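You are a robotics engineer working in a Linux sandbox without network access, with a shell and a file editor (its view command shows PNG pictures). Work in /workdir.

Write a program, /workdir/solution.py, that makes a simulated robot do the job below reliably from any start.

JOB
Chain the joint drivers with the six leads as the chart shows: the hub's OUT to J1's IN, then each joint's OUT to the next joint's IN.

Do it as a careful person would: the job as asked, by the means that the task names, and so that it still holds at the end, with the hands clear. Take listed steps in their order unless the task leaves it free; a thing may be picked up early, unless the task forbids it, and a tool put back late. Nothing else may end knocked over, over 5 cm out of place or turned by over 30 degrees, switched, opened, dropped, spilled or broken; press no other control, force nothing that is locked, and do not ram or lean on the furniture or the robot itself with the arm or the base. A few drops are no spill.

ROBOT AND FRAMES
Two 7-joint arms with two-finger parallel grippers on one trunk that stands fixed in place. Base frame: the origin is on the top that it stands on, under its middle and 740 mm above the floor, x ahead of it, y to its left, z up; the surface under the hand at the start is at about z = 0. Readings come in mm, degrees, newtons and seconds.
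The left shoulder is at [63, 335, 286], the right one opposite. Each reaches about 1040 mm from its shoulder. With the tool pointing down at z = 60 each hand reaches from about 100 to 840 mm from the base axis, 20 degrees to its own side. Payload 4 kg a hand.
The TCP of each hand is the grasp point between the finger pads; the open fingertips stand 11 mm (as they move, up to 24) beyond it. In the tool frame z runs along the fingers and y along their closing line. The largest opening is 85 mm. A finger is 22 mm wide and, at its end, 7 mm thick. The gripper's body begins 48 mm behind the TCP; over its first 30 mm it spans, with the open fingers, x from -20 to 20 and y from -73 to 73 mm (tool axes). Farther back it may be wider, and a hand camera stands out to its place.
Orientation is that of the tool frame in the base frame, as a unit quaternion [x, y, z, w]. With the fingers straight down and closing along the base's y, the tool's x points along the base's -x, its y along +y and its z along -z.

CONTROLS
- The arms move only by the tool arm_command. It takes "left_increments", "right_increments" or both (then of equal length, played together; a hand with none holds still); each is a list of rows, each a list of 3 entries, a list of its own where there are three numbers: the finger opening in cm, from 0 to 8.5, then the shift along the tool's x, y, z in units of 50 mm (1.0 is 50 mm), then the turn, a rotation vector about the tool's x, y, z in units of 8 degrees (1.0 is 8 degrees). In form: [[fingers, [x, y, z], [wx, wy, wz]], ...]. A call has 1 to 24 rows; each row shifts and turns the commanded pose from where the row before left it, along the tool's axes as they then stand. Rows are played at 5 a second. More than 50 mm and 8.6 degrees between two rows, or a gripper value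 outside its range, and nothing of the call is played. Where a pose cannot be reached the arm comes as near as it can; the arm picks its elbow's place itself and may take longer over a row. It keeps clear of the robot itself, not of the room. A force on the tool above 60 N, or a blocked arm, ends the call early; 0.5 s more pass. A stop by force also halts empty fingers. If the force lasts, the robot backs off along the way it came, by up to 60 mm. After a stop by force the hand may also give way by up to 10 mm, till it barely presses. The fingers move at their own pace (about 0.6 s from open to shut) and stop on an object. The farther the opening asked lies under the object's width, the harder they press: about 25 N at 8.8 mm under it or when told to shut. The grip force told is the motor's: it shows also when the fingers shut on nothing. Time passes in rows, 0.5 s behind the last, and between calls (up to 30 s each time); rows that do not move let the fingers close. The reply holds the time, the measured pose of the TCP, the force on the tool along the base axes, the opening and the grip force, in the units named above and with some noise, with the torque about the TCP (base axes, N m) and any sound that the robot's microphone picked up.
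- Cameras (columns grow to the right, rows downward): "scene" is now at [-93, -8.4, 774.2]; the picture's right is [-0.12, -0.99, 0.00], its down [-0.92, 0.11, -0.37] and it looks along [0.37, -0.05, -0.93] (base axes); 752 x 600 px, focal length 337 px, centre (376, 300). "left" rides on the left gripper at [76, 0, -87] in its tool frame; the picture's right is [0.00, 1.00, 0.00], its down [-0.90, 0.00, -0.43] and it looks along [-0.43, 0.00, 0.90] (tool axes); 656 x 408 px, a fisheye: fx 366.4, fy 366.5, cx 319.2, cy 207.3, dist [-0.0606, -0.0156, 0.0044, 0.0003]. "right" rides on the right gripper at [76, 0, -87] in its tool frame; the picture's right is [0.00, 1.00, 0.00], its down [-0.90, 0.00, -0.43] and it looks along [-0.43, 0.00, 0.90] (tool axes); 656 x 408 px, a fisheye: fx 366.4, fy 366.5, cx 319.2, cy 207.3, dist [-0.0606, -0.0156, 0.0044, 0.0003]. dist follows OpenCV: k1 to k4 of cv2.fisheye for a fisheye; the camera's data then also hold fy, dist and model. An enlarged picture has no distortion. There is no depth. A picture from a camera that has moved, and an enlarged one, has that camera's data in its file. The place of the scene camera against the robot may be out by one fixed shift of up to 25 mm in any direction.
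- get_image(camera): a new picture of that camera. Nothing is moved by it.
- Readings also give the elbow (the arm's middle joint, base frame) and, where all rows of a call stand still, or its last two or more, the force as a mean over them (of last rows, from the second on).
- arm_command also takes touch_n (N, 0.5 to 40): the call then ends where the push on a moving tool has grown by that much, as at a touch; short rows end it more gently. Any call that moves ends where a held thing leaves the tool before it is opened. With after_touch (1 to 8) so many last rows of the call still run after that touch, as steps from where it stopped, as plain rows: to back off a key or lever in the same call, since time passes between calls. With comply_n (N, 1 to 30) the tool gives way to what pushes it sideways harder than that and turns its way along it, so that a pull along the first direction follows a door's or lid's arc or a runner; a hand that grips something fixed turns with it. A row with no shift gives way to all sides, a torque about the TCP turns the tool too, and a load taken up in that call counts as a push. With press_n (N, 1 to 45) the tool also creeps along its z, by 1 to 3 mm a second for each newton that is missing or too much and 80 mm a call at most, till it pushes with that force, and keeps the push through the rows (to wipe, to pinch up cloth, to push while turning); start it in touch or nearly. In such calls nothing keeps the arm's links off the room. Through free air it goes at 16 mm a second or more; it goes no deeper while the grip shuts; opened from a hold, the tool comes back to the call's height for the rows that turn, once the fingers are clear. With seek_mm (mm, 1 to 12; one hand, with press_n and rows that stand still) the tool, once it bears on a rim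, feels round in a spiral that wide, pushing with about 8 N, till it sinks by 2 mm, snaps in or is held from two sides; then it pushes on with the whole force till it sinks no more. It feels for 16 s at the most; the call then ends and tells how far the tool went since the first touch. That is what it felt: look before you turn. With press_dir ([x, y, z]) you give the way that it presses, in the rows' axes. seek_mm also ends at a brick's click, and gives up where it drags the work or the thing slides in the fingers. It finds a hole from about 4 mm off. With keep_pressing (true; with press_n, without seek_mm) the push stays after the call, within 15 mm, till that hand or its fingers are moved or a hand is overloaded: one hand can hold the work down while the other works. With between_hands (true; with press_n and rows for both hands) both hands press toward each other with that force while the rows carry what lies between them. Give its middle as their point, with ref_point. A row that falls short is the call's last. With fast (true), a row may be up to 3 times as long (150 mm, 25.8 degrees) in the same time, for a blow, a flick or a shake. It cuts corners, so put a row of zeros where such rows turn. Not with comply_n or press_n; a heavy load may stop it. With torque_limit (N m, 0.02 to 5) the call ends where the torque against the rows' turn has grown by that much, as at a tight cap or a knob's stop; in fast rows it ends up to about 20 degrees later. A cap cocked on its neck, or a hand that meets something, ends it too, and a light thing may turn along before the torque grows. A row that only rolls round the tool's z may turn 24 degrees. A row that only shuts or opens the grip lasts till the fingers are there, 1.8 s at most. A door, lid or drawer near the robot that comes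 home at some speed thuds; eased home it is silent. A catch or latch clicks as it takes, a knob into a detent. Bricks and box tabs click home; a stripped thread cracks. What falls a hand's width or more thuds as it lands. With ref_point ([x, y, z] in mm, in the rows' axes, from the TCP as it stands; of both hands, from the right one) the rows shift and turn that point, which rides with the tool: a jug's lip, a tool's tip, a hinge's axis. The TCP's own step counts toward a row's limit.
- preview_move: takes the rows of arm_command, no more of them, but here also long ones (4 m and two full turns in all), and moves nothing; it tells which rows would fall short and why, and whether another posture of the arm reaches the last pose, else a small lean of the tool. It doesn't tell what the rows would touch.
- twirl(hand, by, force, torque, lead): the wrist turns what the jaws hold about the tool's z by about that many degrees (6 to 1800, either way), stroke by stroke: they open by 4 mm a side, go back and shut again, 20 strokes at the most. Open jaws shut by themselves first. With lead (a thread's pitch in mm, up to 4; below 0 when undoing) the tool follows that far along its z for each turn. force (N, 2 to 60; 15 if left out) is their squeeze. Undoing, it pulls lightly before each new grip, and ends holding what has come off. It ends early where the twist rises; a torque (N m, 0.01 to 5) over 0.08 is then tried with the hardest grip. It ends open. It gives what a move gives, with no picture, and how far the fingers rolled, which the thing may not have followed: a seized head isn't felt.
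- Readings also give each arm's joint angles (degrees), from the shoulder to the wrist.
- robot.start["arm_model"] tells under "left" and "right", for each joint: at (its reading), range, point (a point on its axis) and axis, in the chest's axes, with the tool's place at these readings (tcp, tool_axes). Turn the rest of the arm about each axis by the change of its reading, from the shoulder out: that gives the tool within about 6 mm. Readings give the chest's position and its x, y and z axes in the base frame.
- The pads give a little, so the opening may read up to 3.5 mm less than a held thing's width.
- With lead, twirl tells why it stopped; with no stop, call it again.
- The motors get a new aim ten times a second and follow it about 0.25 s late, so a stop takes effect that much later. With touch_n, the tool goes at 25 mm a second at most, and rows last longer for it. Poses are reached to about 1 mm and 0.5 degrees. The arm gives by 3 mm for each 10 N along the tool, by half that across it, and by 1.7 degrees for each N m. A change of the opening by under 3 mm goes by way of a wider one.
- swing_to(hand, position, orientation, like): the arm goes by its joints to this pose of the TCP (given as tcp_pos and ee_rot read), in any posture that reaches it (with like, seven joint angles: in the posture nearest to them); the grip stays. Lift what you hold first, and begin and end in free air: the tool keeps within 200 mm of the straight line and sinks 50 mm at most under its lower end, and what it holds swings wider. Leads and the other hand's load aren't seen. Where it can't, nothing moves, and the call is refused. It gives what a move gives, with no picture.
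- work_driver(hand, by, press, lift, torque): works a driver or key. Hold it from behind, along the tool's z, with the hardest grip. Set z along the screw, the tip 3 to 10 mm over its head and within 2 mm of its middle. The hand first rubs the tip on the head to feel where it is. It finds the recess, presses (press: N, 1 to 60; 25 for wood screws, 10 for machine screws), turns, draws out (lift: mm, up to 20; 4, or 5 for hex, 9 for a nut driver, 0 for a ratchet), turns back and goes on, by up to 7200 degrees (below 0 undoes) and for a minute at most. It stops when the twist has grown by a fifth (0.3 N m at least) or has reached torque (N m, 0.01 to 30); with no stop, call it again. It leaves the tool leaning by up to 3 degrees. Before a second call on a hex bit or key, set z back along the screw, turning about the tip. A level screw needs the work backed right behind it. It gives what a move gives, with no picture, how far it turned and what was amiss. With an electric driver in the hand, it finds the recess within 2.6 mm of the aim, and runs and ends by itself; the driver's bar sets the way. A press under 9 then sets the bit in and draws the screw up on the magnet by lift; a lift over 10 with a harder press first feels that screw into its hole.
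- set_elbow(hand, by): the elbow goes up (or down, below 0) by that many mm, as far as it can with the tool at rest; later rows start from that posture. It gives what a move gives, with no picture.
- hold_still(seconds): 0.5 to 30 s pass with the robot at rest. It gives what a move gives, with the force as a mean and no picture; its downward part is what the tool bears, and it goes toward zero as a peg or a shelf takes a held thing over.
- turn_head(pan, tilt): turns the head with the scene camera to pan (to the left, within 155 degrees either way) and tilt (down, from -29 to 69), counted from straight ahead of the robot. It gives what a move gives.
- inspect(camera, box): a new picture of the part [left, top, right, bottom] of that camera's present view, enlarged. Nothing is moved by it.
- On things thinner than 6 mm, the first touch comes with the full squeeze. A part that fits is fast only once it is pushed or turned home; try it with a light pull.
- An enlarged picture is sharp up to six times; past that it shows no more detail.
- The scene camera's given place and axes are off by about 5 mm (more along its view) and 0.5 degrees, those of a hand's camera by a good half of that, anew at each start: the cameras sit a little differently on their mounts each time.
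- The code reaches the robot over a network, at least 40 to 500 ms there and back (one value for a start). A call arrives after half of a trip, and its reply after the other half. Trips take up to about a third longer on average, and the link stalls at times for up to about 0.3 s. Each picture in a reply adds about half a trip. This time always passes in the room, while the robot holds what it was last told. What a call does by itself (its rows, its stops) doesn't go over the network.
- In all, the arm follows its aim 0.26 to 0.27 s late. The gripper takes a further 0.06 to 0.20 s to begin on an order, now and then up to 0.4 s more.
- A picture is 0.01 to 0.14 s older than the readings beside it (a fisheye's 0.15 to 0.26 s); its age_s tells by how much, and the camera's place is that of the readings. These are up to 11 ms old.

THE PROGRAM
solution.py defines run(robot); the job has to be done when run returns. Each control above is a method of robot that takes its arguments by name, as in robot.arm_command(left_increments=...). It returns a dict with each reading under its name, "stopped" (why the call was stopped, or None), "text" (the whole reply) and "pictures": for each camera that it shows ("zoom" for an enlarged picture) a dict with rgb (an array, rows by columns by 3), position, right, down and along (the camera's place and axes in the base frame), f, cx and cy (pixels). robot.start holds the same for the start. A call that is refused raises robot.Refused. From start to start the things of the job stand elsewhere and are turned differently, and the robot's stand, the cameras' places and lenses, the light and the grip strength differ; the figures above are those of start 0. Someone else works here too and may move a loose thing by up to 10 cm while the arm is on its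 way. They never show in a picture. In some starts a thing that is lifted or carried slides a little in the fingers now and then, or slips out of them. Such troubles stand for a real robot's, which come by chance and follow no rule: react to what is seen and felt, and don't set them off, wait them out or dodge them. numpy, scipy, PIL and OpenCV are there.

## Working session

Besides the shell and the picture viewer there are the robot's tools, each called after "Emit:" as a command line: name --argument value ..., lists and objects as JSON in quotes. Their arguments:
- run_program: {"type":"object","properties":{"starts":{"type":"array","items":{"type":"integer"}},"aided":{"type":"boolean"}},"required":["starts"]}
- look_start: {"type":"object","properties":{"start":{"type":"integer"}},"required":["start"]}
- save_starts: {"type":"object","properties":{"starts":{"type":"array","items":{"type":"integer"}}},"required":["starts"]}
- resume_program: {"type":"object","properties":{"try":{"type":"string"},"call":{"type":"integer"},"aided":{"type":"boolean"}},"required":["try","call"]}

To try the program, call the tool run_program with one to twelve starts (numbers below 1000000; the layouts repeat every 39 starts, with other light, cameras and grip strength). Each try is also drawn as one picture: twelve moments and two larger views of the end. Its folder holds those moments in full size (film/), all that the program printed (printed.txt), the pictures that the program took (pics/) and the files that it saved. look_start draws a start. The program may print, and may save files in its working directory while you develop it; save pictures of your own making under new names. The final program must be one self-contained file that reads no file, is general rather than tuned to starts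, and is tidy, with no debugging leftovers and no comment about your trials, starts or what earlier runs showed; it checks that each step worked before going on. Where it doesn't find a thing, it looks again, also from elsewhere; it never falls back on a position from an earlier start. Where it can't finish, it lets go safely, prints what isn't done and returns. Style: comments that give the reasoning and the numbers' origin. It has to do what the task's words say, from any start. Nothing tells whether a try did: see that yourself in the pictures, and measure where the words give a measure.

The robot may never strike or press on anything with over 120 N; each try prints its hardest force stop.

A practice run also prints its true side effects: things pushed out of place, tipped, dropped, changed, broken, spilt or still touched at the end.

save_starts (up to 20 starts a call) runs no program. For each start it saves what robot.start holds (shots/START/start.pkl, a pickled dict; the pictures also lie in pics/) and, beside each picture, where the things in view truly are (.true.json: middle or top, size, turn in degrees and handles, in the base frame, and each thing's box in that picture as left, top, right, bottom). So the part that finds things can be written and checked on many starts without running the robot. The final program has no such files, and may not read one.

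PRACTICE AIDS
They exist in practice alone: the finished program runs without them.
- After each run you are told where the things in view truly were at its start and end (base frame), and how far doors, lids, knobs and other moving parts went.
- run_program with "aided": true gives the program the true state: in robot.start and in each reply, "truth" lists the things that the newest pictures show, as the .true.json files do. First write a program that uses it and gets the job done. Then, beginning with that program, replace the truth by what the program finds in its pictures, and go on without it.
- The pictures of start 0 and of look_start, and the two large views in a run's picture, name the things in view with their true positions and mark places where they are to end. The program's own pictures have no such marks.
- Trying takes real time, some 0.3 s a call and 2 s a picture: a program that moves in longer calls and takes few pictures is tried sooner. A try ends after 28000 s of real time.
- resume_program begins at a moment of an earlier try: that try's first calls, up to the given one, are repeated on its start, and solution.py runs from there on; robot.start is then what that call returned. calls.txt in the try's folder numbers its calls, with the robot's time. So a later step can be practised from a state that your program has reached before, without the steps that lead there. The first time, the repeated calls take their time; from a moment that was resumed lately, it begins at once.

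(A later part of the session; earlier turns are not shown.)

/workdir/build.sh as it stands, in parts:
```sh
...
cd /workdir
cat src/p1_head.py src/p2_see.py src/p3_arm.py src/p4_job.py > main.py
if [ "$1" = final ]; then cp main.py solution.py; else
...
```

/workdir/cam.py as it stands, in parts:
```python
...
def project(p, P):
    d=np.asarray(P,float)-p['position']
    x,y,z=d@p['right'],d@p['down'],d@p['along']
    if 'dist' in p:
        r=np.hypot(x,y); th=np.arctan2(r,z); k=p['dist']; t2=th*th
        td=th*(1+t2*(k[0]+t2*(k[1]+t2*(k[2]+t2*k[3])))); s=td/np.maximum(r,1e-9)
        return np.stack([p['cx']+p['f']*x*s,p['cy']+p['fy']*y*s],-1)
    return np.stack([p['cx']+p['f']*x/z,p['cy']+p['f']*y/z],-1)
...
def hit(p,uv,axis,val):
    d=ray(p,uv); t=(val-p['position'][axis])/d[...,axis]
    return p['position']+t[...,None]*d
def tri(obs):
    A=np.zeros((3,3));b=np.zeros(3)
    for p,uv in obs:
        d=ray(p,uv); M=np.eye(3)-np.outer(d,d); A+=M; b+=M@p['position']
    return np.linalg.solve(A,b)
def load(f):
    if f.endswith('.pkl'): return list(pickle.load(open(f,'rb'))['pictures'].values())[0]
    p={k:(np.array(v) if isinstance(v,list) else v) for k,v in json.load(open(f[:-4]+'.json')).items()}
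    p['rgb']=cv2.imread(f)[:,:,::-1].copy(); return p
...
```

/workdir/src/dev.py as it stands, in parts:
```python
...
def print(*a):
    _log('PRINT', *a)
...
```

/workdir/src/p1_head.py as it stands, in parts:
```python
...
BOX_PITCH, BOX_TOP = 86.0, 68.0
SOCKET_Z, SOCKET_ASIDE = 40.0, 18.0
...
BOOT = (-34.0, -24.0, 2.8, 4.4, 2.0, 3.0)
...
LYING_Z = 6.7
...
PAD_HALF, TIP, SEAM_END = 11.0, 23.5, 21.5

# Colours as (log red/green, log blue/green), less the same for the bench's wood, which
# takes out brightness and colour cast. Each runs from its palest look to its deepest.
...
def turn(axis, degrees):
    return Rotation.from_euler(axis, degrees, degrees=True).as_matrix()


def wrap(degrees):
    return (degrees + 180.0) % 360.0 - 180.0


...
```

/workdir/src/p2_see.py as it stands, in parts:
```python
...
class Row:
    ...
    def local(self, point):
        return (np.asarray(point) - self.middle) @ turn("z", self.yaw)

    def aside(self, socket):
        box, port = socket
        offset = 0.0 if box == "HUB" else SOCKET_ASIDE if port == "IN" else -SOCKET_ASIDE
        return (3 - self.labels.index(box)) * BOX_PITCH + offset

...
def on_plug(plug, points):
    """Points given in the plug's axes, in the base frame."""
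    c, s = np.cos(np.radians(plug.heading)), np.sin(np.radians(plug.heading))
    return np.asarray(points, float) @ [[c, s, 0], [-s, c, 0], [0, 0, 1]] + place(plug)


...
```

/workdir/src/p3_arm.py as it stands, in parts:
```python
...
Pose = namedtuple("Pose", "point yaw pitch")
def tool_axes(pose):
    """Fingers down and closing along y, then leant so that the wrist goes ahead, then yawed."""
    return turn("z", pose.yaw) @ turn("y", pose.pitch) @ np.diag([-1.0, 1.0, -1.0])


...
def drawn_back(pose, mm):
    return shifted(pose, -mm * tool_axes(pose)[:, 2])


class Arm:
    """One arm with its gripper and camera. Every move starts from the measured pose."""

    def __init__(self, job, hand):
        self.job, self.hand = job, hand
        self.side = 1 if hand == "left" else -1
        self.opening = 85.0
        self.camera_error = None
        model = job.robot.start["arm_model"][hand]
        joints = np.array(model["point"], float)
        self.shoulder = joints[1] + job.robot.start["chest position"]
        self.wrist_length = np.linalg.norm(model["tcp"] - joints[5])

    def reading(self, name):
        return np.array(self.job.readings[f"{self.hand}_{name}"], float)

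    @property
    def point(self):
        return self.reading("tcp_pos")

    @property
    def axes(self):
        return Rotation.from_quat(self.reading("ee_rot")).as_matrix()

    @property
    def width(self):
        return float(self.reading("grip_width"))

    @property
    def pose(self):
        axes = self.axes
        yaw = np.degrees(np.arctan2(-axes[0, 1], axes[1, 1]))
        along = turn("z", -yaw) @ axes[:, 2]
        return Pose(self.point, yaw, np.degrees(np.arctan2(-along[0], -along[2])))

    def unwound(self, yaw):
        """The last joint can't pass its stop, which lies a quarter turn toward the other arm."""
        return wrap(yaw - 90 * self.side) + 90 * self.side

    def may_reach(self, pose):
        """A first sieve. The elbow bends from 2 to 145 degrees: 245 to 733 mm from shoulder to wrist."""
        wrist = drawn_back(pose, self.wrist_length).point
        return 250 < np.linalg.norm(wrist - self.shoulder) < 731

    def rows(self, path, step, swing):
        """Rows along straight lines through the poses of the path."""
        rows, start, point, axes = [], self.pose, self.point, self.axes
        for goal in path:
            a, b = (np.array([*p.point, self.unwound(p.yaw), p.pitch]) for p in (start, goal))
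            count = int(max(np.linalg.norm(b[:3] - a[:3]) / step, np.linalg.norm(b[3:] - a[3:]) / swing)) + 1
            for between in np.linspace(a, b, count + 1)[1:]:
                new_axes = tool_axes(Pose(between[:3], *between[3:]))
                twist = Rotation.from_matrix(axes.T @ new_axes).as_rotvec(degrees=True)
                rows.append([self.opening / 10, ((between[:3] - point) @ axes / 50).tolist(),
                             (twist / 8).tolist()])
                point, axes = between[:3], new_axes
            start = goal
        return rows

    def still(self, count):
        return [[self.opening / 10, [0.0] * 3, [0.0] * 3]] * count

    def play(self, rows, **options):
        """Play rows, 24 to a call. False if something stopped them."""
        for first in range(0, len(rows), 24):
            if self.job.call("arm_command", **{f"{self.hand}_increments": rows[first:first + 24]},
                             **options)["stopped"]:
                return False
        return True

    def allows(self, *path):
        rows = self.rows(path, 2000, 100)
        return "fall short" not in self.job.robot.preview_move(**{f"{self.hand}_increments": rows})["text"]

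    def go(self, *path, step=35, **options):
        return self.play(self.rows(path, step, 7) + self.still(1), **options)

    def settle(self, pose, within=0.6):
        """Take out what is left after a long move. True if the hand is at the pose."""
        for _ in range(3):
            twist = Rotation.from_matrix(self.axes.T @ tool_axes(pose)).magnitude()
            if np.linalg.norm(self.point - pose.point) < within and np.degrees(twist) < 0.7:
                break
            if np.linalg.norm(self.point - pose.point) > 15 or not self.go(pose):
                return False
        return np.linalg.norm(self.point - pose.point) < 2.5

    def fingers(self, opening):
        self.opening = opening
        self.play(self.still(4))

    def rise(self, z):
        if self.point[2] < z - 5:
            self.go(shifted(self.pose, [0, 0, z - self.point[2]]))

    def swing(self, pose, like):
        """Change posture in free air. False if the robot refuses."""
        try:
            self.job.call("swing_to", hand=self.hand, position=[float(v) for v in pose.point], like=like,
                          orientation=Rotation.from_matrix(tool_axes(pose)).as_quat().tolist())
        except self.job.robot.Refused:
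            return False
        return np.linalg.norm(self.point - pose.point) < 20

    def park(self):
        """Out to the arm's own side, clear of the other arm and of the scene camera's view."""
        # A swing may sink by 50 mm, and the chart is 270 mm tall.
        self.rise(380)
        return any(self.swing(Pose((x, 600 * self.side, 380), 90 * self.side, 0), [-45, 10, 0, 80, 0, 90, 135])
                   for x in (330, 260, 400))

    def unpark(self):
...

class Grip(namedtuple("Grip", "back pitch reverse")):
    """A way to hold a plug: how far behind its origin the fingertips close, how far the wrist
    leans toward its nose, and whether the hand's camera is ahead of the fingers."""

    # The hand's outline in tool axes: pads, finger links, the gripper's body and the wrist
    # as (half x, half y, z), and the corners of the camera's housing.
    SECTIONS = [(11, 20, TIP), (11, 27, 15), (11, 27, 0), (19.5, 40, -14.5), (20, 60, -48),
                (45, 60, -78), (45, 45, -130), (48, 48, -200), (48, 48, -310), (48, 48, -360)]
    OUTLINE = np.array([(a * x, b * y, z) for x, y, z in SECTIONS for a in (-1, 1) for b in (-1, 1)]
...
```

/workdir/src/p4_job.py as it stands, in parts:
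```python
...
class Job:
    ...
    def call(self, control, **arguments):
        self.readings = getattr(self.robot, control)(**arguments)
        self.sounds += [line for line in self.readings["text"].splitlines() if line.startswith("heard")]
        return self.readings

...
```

View /workdir/runs/011_start36/pics/087_right.png

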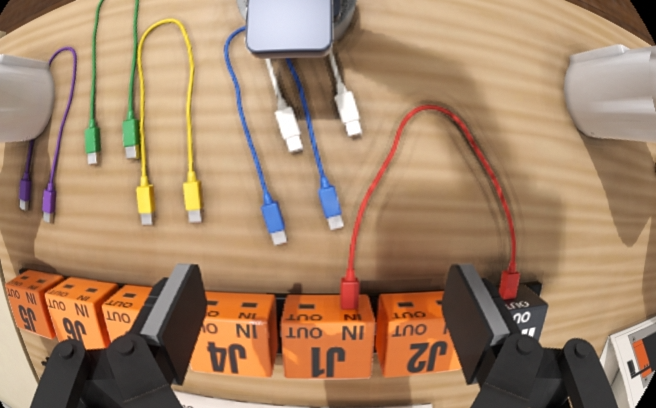

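View /workdir/runs/011_start36/pics/083_right.png

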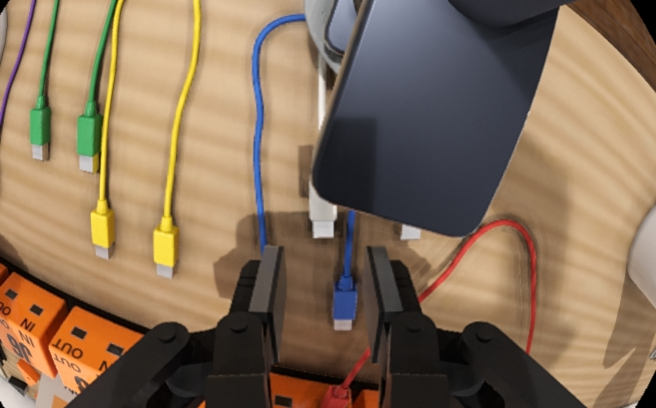

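```bash
cd /workdir && cat runs/011_start36/pics/083_right.json; echo; sed -n 75,90p runs/011_start36/calls.txt | cut -c1-200
```

```text
{"position": [33.4, -31.8, 197.4], "right": [-0.2913, 0.9567, -0.0031], "down": [0.8656, 0.265, 0.4249], "along": [0.4073, 0.121, -0.9052], "f": 366.4, "cx": 319.2, "cy": 207.3, "fy": 366.5, "dist": [-0.0606, -0.0156, 0.0044, 0.0003], "model": "fisheye", "age_s": 0.24}
75 135.5 s arm_command
76 135.8 s get_image
77 139.0 s preview_move
78 140.8 s arm_command
79 141.2 s get_image
80 143.5 s arm_command
81 143.9 s preview_move
82 145.8 s arm_command
83 146.1 s get_image
84 148.9 s preview_move
85 150.8 s arm_command
86 151.1 s get_image
87 153.2 s arm_command
88 153.5 s preview_move
89 155.4 s arm_command
90 155.7 s get_image
```

```bash
cd /workdir && ls runs/011_start36/film; cat cam.py | head -60
```

```text
00_0s.png
01_16s.png
02_29s.png
03_50s.png
04_67s.png
05_89s.png
06_100s.png
07_122s.png
08_144s.png
09_173s.png
10_192s.png
11_224s.png
import numpy as np, cv2, pickle, json
def project(p, P):
    d=np.asarray(P,float)-p['position']
    x,y,z=d@p['right'],d@p['down'],d@p['along']
    if 'dist' in p:
        r=np.hypot(x,y); th=np.arctan2(r,z); k=p['dist']; t2=th*th
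        td=th*(1+t2*(k[0]+t2*(k[1]+t2*(k[2]+t2*k[3])))); s=td/np.maximum(r,1e-9)
        return np.stack([p['cx']+p['f']*x*s,p['cy']+p['fy']*y*s],-1)
    return np.stack([p['cx']+p['f']*x/z,p['cy']+p['f']*y/z],-1)
def ray(p,uv):
    uv=np.asarray(uv,float)
    x=(uv[...,0]-p['cx'])/p['f']; y=(uv[...,1]-p['cy'])/p.get('fy',p['f'])
    if 'dist' in p:
        td=np.hypot(x,y); th=td.copy(); k=p['dist']
        for _ in range(12):
            t2=th*th; th=td/(1+t2*(k[0]+t2*(k[1]+t2*(k[2]+t2*k[3]))))
        s=np.sin(th)/np.maximum(td,1e-9); x,y,z=x*s,y*s,np.cos(th)
    else: z=np.ones_like(x)
    d=x[...,None]*p['right']+y[...,None]*p['down']+z[...,None]*p['along']
    return d/np.linalg.norm(d,axis=-1,keepdims=True)
def hit(p,uv,axis,val):
    d=ray(p,uv); t=(val-p['position'][axis])/d[...,axis]
    return p['position']+t[...,None]*d
def tri(obs):
    A=np.zeros((3,3));b=np.zeros(3)
    for p,uv in obs:
        d=ray(p,uv); M=np.eye(3)-np.outer(d,d); A+=M; b+=M@p['position']
    return np.linalg.solve(A,b)
def load(f):
    if f.endswith('.pkl'): return list(pickle.load(open(f,'rb'))['pictures'].values())[0]
    p={k:(np.array(v) if isinstance(v,list) else v) for k,v in json.load(open(f[:-4]+'.json')).items()}
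    p['rgb']=cv2.imread(f)[:,:,::-1].copy(); return p
def ortho(p,o,u,v,w,h,res):
    i,j=np.meshgrid(np.arange(int(w/res)),np.arange(int(h/res)))
    P=np.array(o,float)+i[...,None]*res*np.array(u,float)+j[...,None]*res*np.array(v,float)
    m=project(p,P).astype(np.float32)
    return cv2.remap(p['rgb'],m[...,0],m[...,1],cv2.INTER_CUBIC)
```

View /workdir/runs/011_start36/film.png

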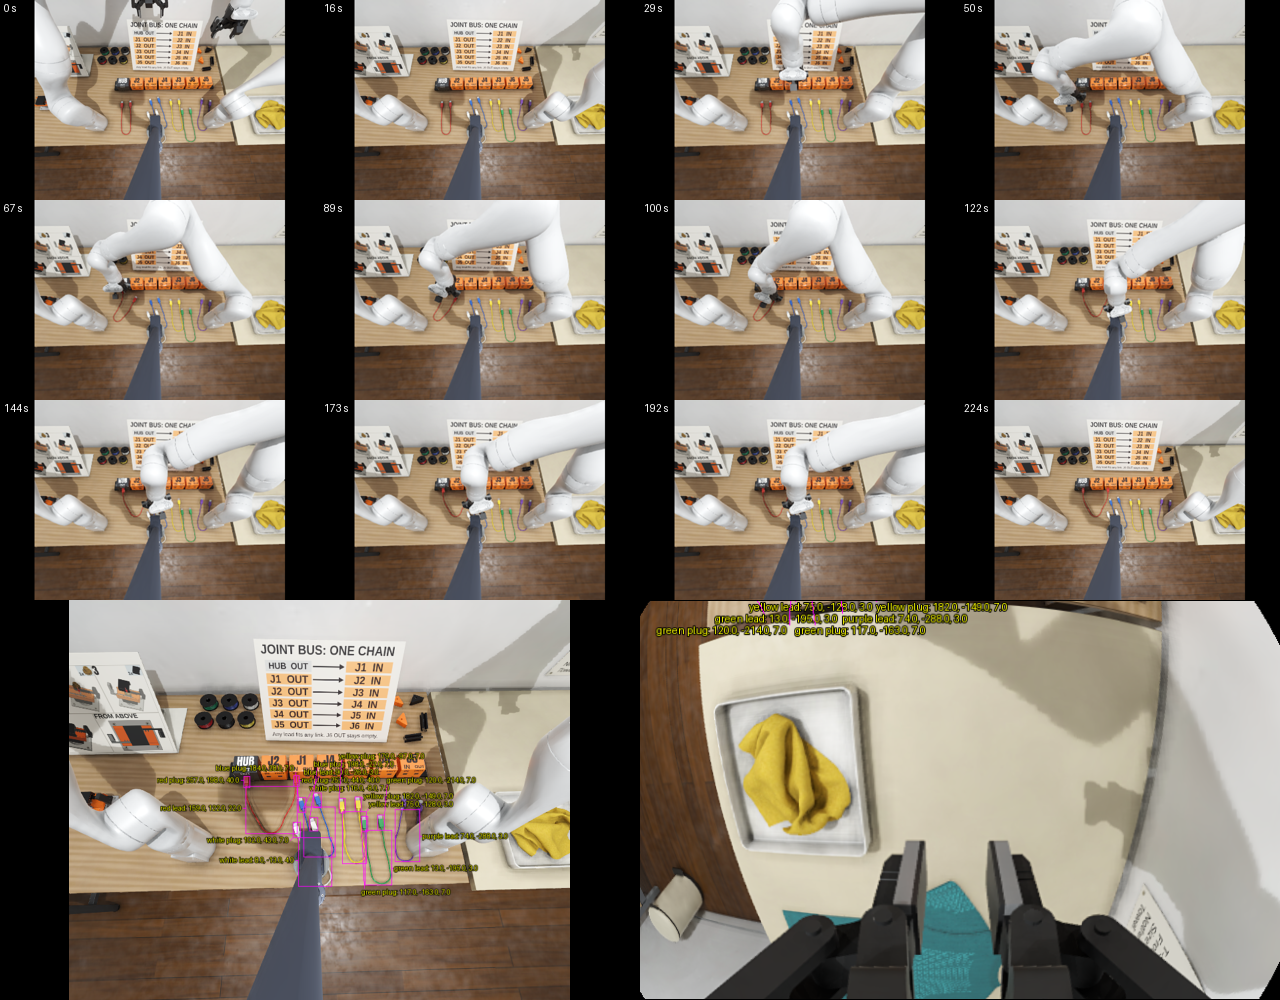

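```bash
cd /workdir && python3 -c "
import cv2,numpy as np,json
fs=['018','021','025','029','033','076','079','083']
ims=[]
for f in fs:
    im=cv2.imread(f'runs/011_start36/pics/{f}_right.png'); j=json.load(open(f'runs/011_start36/pics/{f}_right.json')); print(f,j['position'],j['along'])
    cv2.putText(im,f,(5,400),0,0.8,(0,255,0),2); ims.append(im)
cv2.imwrite('tmp/m.png',np.vstack([np.hstack(ims[i:i+2]) for i in (0,2,4)]))
"
```

```text
018 [188.4, -108.6, 235.8] [0.4301, -0.0056, -0.9027]
021 [188.9, 30.1, 237.9] [0.4304, 0.0049, -0.9026]
025 [189.7, 170.1, 235.7] [0.4303, -0.0034, -0.9027]
029 [128.0, 187.5, 324.1] [0.1854, 0.0004, -0.9827]
033 [84.2, 203.7, 195.7] [0.4258, 0.0219, -0.9045]
076 [170.6, 44.4, 238.3] [0.4276, 0.0029, -0.9039]
079 [128.3, 22.7, 323.0] [0.1849, -0.0026, -0.9828]
083 [33.4, -31.8, 197.4] [0.4073, 0.121, -0.9052]
```

View /workdir/tmp/m.png

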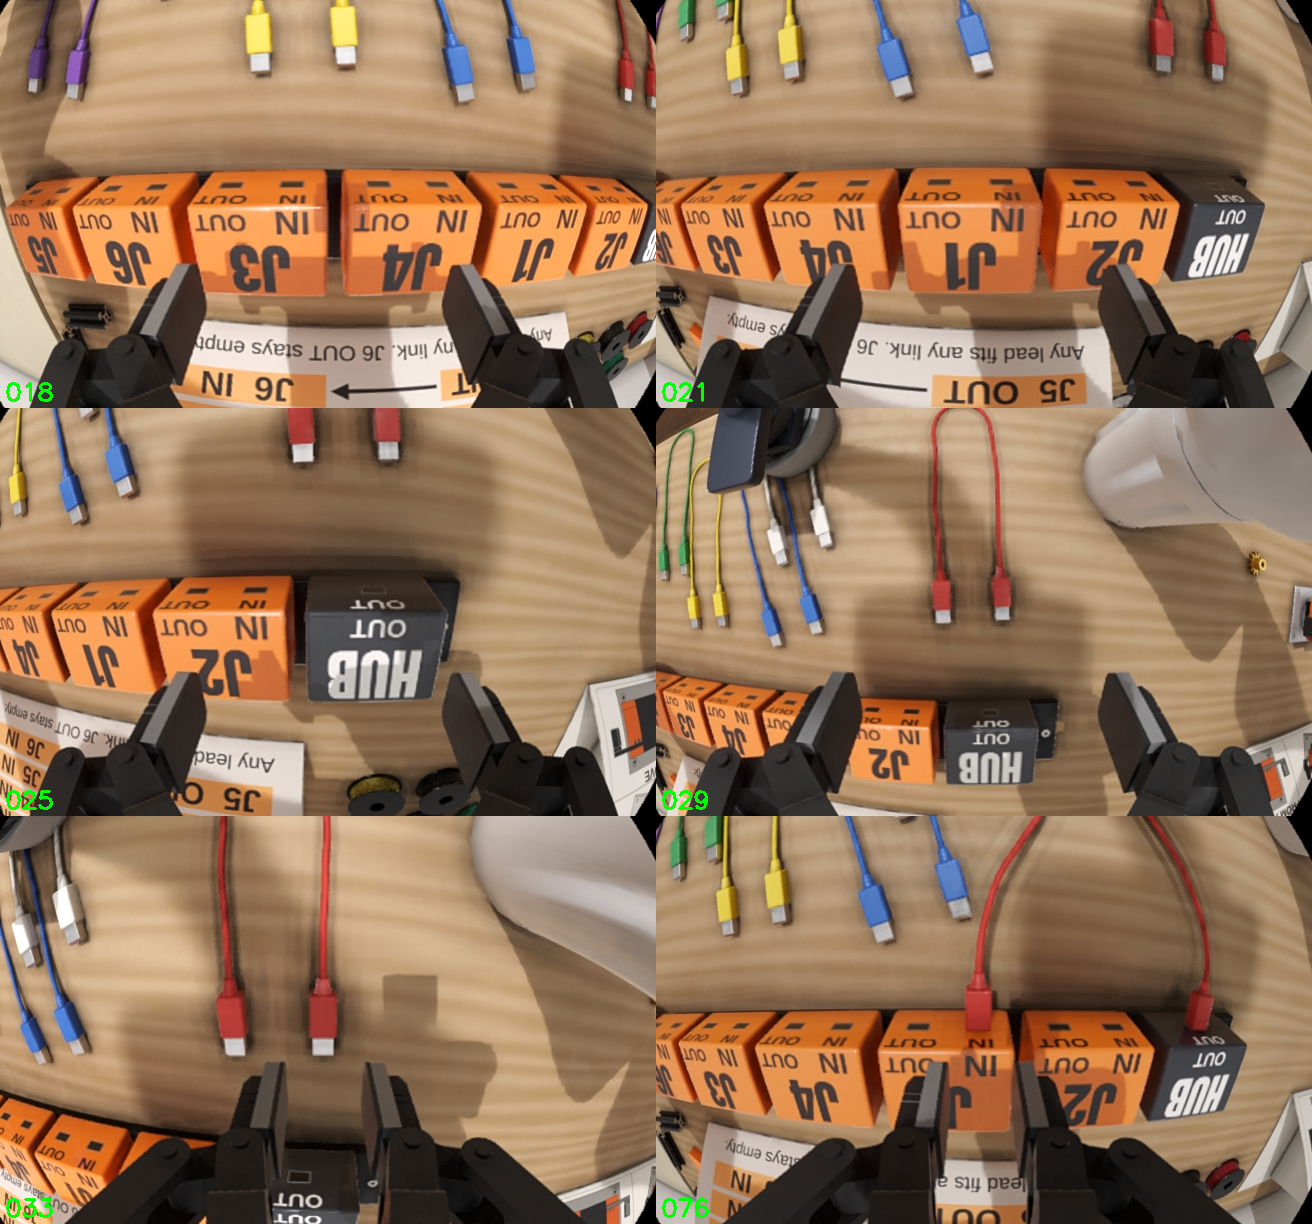

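```bash
cd /workdir && python3 -c "
from cam import *
np.set_printoptions(precision=1,suppress=True)
a,b,c=[load(f'runs/011_start36/pics/{f}_right.png') for f in ('029','079','083')]
for o in ([(a,(50,84)),(b,(245,54)),(c,(310,200))],[(a,(104,76)),(b,(331,54)),(c,(478,243))]):
    p=tri(o); print(p,[project(q,p) for q,_ in o])
for uv in ((370,0),(558,12),(345,70)): print(hit(c,uv,2,150))
ims=[cv2.resize(a['rgb'][0:130,20:220],None,fx=4,fy=4,interpolation=cv2.INTER_CUBIC), cv2.resize(b['rgb'][0:130,200:400],None,fx=4,fy=4,interpolation=cv2.INTER_CUBIC)]
cv2.imwrite('tmp/m.png',np.hstack(ims)[:,:,::-1])
"; ls runs/*/pics | grep -c png
```

```text
[ 72.7 -22.8 106.6] [array([49.8, 86.3]), array([245.6,  51.3]), array([309.6, 199.2])]
[ 74.   32.2 101.6] [array([102.4,  75.9]), array([336.1,  53. ]), array([471.1, 242.2])]
[ 25.  -27.8 150. ]
[ 12.4  -0.1 150. ]
[ 35.2 -28.  150. ]
530
```

View /workdir/tmp/m.png

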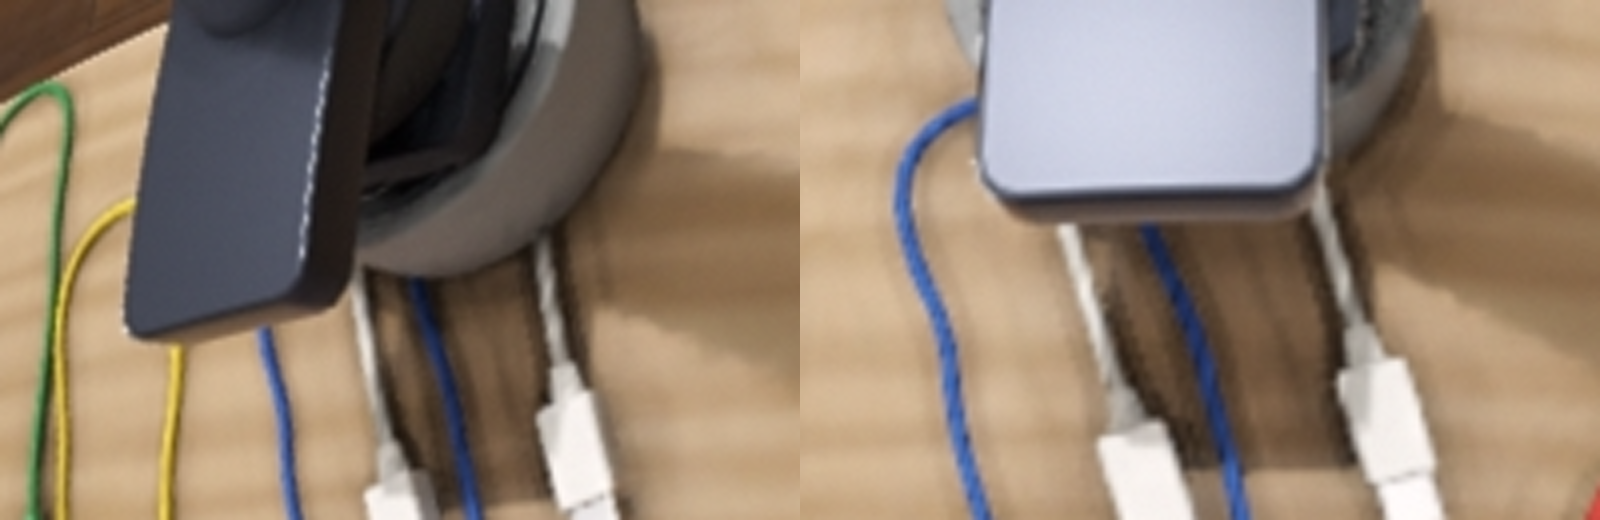

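View /workdir/runs/011_start36/film/07_122s.png

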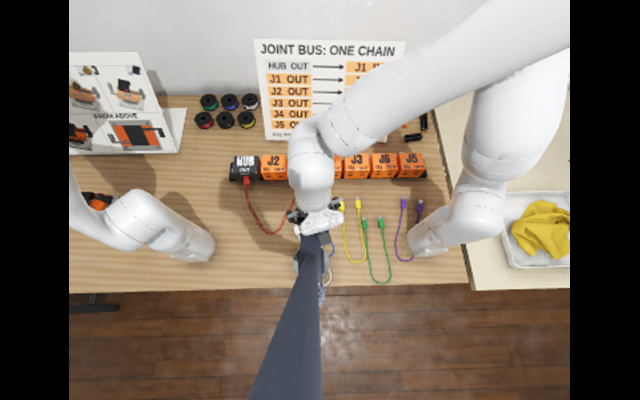

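```bash
cd /workdir && python3 - <<'EOF'
import re
p='src/p3_arm.py'; s=open(p).read()
start=s.index('class Arm:'); end=s.index('    def rise(self, z):')
s=s[:start]+'''class Arm:
    """One arm with its gripper and camera.

    Rows count from the commanded pose, not the measured one, so that pose is kept as the aim.
    """

    def __init__(self, job, hand):
        self.job, self.hand = job, hand
        self.side = 1 if hand == "left" else -1
        self.opening = 85.0
        self.camera_error = None
        self.aim = self.point, self.axes
        model = job.robot.start["arm_model"][hand]
        joints = np.array(model["point"], float)
        self.shoulder = joints[1] + job.robot.start["chest position"]
        self.wrist_length = np.linalg.norm(model["tcp"] - joints[5])

    def reading(self, name):
        return np.array(self.job.readings[f"{self.hand}_{name}"], float)

    @property
    def point(self):
        return self.reading("tcp_pos")

    @property
    def axes(self):
        return Rotation.from_quat(self.reading("ee_rot")).as_matrix()

    @property
    def width(self):
        return float(self.reading("grip_width"))

    @property
    def pose(self):
        point, axes = self.aim
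        yaw = np.degrees(np.arctan2(-axes[0, 1], axes[1, 1]))
        along = turn("z", -yaw) @ axes[:, 2]
        return Pose(point, yaw, np.degrees(np.arctan2(-along[0], -along[2])))

    def unwound(self, yaw):
        """The last joint can't pass its stop, which lies a quarter turn toward the other arm."""
        return wrap(yaw - 90 * self.side) + 90 * self.side

    def may_reach(self, pose):
        """A first sieve. The elbow bends from 2 to 145 degrees: 245 to 733 mm from shoulder to wrist."""
        wrist = drawn_back(pose, self.wrist_length).point
        return 250 < np.linalg.norm(wrist - self.shoulder) < 731

    def rows(self, path, step, swing):
        """Rows along straight lines through the poses of the path."""
        rows, start, (point, axes) = [], self.pose, self.aim
        for goal in path:
            a, b = (np.array([*p.point, self.unwound(p.yaw), p.pitch]) for p in (start, goal))
            count = int(max(np.linalg.norm(b[:3] - a[:3]) / step, np.linalg.norm(b[3:] - a[3:]) / swing)) + 1
            for between in np.linspace(a, b, count + 1)[1:]:
                new_axes = tool_axes(Pose(between[:3], *between[3:]))
                twist = Rotation.from_matrix(axes.T @ new_axes).as_rotvec(degrees=True)
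                rows.append([self.opening / 10, ((between[:3] - point) @ axes / 50).tolist(),
                             (twist / 8).tolist()])
                point, axes = between[:3], new_axes
            start = goal
        return rows

    def still(self, count):
        return [[self.opening / 10, [0.0] * 3, [0.0] * 3]] * count

    def play(self, rows, **options):
        """Play rows, 24 to a call. False if something stopped them."""
        for first in range(0, len(rows), 24):
            if self.job.call("arm_command", **{f"{self.hand}_increments": rows[first:first + 24]},
                             **options)["stopped"]:
                self.aim = self.point, self.axes
                return False
        return True

    def allows(self, *path):
        rows = self.rows(path, 2000, 100)
        return "fall short" not in self.job.robot.preview_move(**{f"{self.hand}_increments": rows})["text"]

    def go(self, *path, step=35, **options):
        """Move through the poses. True if the hand got to the last one."""
        goal = np.array(path[-1].point, float), tool_axes(path[-1])
        for _ in range(2):
            if not self.play(self.rows(path, step, 7) + self.still(1), **options):
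                return False
            # Poses are reached to 1 mm and 0.5 degrees. More means that the aim has gone astray.
            twist = np.degrees(Rotation.from_matrix(self.axes.T @ goal[1]).magnitude())
            if np.linalg.norm(self.point - goal[0]) < 1.8 and twist < 1.2:
                self.aim = goal
                return True
            self.aim, path = (self.point, self.axes), path[-1:]
        return np.linalg.norm(self.point - goal[0]) < 4

    def press(self, direction, newtons, seconds, **options):
        """Creep along a direction of the base frame till the hand pushes with this force."""
        self.play(self.still(round(5 * seconds)), press_n=newtons,
                  press_dir=(direction @ self.axes).tolist(), **options)
        self.aim = self.point, self.axes

    def fingers(self, opening):
        self.opening = opening
        self.play(self.still(4))

'''+s[end:]
s=s.replace('''            return False
        return np.linalg.norm(self.point - pose.point) < 20
''','''            return False
        self.aim = self.point, self.axes
        return np.linalg.norm(self.point - pose.point) < 20
''')
start=s.index('class Grip(')
s=s[:start]+'''def hand_points():
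    """Points some 10 mm apart on the hand's outline, in tool axes."""
    # Pads, finger links, the gripper's body and the wrist as (half x, half y, z).
    sections = np.array([(11, 20, TIP), (11, 27, 15), (11, 27, 0), (19.5, 40, -14.5), (20, 60, -48),
                         (45, 60, -78), (45, 45, -130), (48, 48, -200), (48, 48, -360)])
    steps = np.linspace(-1, 1, 7)
    square = np.array([(a, b, 1) for a in steps for b in steps if 1 in (abs(a), abs(b))])
    rings = np.linspace(sections[:-1], sections[1:], 4).reshape(-1, 1, 3) * square
    camera = np.mgrid[50:101:12.5, -28:29:14, -112:-71:20].reshape(3, -1).T
    return np.vstack([rings.reshape(-1, 3), camera])


def is_clear(pose, row, seated=(), outline=hand_points()):
    """Whether the hand there stays off the bench, the mast, the boxes, their plugs and the chart."""
    points = pose.point + outline @ tool_axes(pose).T
    x, y, z = points.T
    ahead, left, _ = row.local(points).T
    low, high = np.array(BRACKET)
    hits = [z < 0.5,
            np.hypot(x, y) < np.where(z < high[2], FOOT_RADIUS, MAST_RADIUS) + 5,
            ((points > low - 5) & (points < high + 5)).all(1),
            (ahead > -0.5) & (ahead < 65) & (np.abs(left) < 325) & (z < BOX_TOP + 2),
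            # The chart stands 124 mm behind the boxes' fronts and leans back.
            (ahead > 110 + 0.45 * z) & (z < 290)]
    beside_plugs = (ahead > BOOT[0]) & (np.abs(z - SOCKET_Z) < 8)
    hits += [beside_plugs & (np.abs(left - row.aside(socket)) < 8) for socket in seated]
    return not np.any(hits)


class Grip(namedtuple("Grip", "back pitch reverse")):
    """A way to hold a plug: how far behind its origin the fingertips close, how far the wrist
    leans toward its nose, and whether the hand's camera is ahead of the fingers."""

    @property
    def on_body(self):
        return 8 < self.back < 25

    def pose(self, plug):
        # Upright tips stop 5 mm over the bench and so pass over a 4 mm cable that lies there.
        # A leaning pad dips with one corner; the boot and the cable itself need lower tips.
        height = max(5.0 if self.back < 25 else 1.5, 2.0 + PAD_HALF * np.sin(np.radians(abs(self.pitch))))
        tips = on_plug(plug, [-self.back, 0.0, height - LYING_Z])
        pose = Pose(tips, plug.heading + 180, -self.pitch) if self.reverse else Pose(tips, plug.heading, self.pitch)
        return drawn_back(pose, TIP)


'''
open(p,'w').write(s)

p='src/p1_head.py'; s=open(p).read()
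s=s.replace('''# Colours as (log''','''# The head's mast stands on the origin: a round foot, a flat bracket that juts out over the
# bench (two opposite corners), and the pole. The arms stand on round feet too.
FOOT_RADIUS, MAST_RADIUS = 50.0, 28.0
BRACKET = ((-30.0, -34.0, 88.0), (76.0, 34.0, 107.0))
FEET = ((0.0, 0.0, 0.0), (60.0, 330.0, 0.0), (60.0, -330.0, 0.0))

# Colours as (log''')
open(p,'w').write(s)
EOF
grep -n "def rate" -B2 -A45 src/p2_see.py | head -5; ls runs/011_start0/pics | grep png | tr '\n' ' '; grep -n "whi(" runs/011_start0/dev.log | grep "< locate" | cut -c1-150; grep -n "whi(" runs/011_start1/dev.log | grep "< locate" | cut -c1-150
```

```text
296-        return plug
297-
298:    def rate(self, plug):
299-        """The plug with its score: 1 if its colour fills body and boot and the bench surrounds it."""
300-        (nose, body, boot, _, halo), window = self.outline(plug, np.vstack([self.PARTS, [self.HALO]]))
000_left.png 000_right.png 000_scene.png 007_scene.png 008_zoom.png 013_right.png 014_zoom.png 018_right.png 022_right.png 025_right.png 029_right.png 036_right.png 060_right.png 063_right.png 086_left.png 087_zoom.png 091_left.png 109_left.png 116_right.png 134_right.png 137_right.png 140_right.png 156_right.png 159_right.png 163_right.png 172_right.png 176_right.png 182_right.png 187_right.png 192_right.png 197_right.png 202_right.png 207_right.png 212_right.png 217_right.png 222_right.png 227_right.png 232_right.png 237_right.png 242_right.png 247_right.png 258_zoom.png 150:< locate [[whi(165.1,102.6,7,h-12.5,s0.84) whi(147.5,57.2,7,h-9.5,s0.84)] _]
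180:< locate [[whi(165.7,102.4,7,h-12.5,s0.84) whi(207.0,-1.4,7,h-1.5,s0.52)] _]
197:< locate [[whi(177.9,126.9,7,h54.0,s0.80) whi(191.2,-3.5,7,h-171.0,s0.52)] _]
212:< locate [[whi(178.5,127.2,7,h54.0,s0.83) whi(187.7,-3.2,7,h-172.5,s0.52)] _]
227:< locate [[whi(178.5,127.2,7,h54.0,s0.83) whi(188.1,-2.9,7,h-174.0,s0.56)] _]
242:< locate [[whi(178.2,127.4,7,h54.0,s0.81) whi(189.6,-2.5,7,h-174.0,s0.54)] _]
257:< locate [[whi(178.3,127.1,7,h54.0,s0.82) whi(189.6,-2.6,7,h-174.0,s0.53)] _]
272:< locate [[whi(178.8,126.9,7,h54.0,s0.82) whi(189.0,-2.7,7,h-174.0,s0.54)] _]
287:< locate [[whi(178.4,127.3,7,h54.0,s0.81) whi(187.7,-2.8,7,h-174.0,s0.52)] _]
302:< locate [[whi(178.6,127.4,7,h54.0,s0.83) whi(187.6,-3.2,7,h-174.0,s0.53)] _]
95:< locate [[whi(134.4,62.7,7,h23.0,s0.77) whi(113.2,111.2,7,h24.5,s0.76)] _]
127:< locate [[whi(113.1,127.0,7,h69.0,s0.83)] _]
163:< locate [[whi(235.5,86.2,7,h17.0,s0.85)] _]
195:< locate [[whi(218.4,3.6,7,h-152.5,s0.49) whi(197.1,44.8,7,h18.5,s0.47)] _]
208:< locate [[whi(194.8,45.3,7,h20.0,s0.48) whi(207.6,-57.2,7,h-8.0,s0.46)] _]
221:< locate [[whi(194.9,45.5,7,h21.5,s0.48) whi(207.8,-57.2,7,h-9.5,s0.47)] _]
234:< locate [[whi(195.3,46.1,7,h21.5,s0.50) whi(208.5,-56.9,7,h-8.0,s0.46)] _]
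247:< locate [[whi(194.9,46.0,7,h21.5,s0.49) whi(207.8,-56.5,7,h-8.0,s0.47)] _]
260:< locate [[whi(194.0,46.0,7,h23.0,s0.50) whi(207.4,-57.2,7,h-9.0,s0.46)] _]
273:< locate [[whi(195.0,45.8,7,h21.5,s0.49) whi(207.8,-56.6,7,h-8.0,s0.47)] _]
```

```bash
cd /workdir && python3 -c "
import cv2,numpy as np,glob
fs=['runs/011_start0/pics/137_right.png','runs/011_start0/pics/172_right.png']+sorted(glob.glob('runs/011_start1/pics/*_right.png'))[-4:-2]
print(fs)
ims=[cv2.imread(f) for f in fs]
cv2.imwrite('tmp/m.png',np.vstack([np.hstack(ims[i:i+2]) for i in (0,2)]))
"
```

```text
['runs/011_start0/pics/137_right.png', 'runs/011_start0/pics/172_right.png', 'runs/011_start1/pics/200_right.png', 'runs/011_start1/pics/203_right.png']
```

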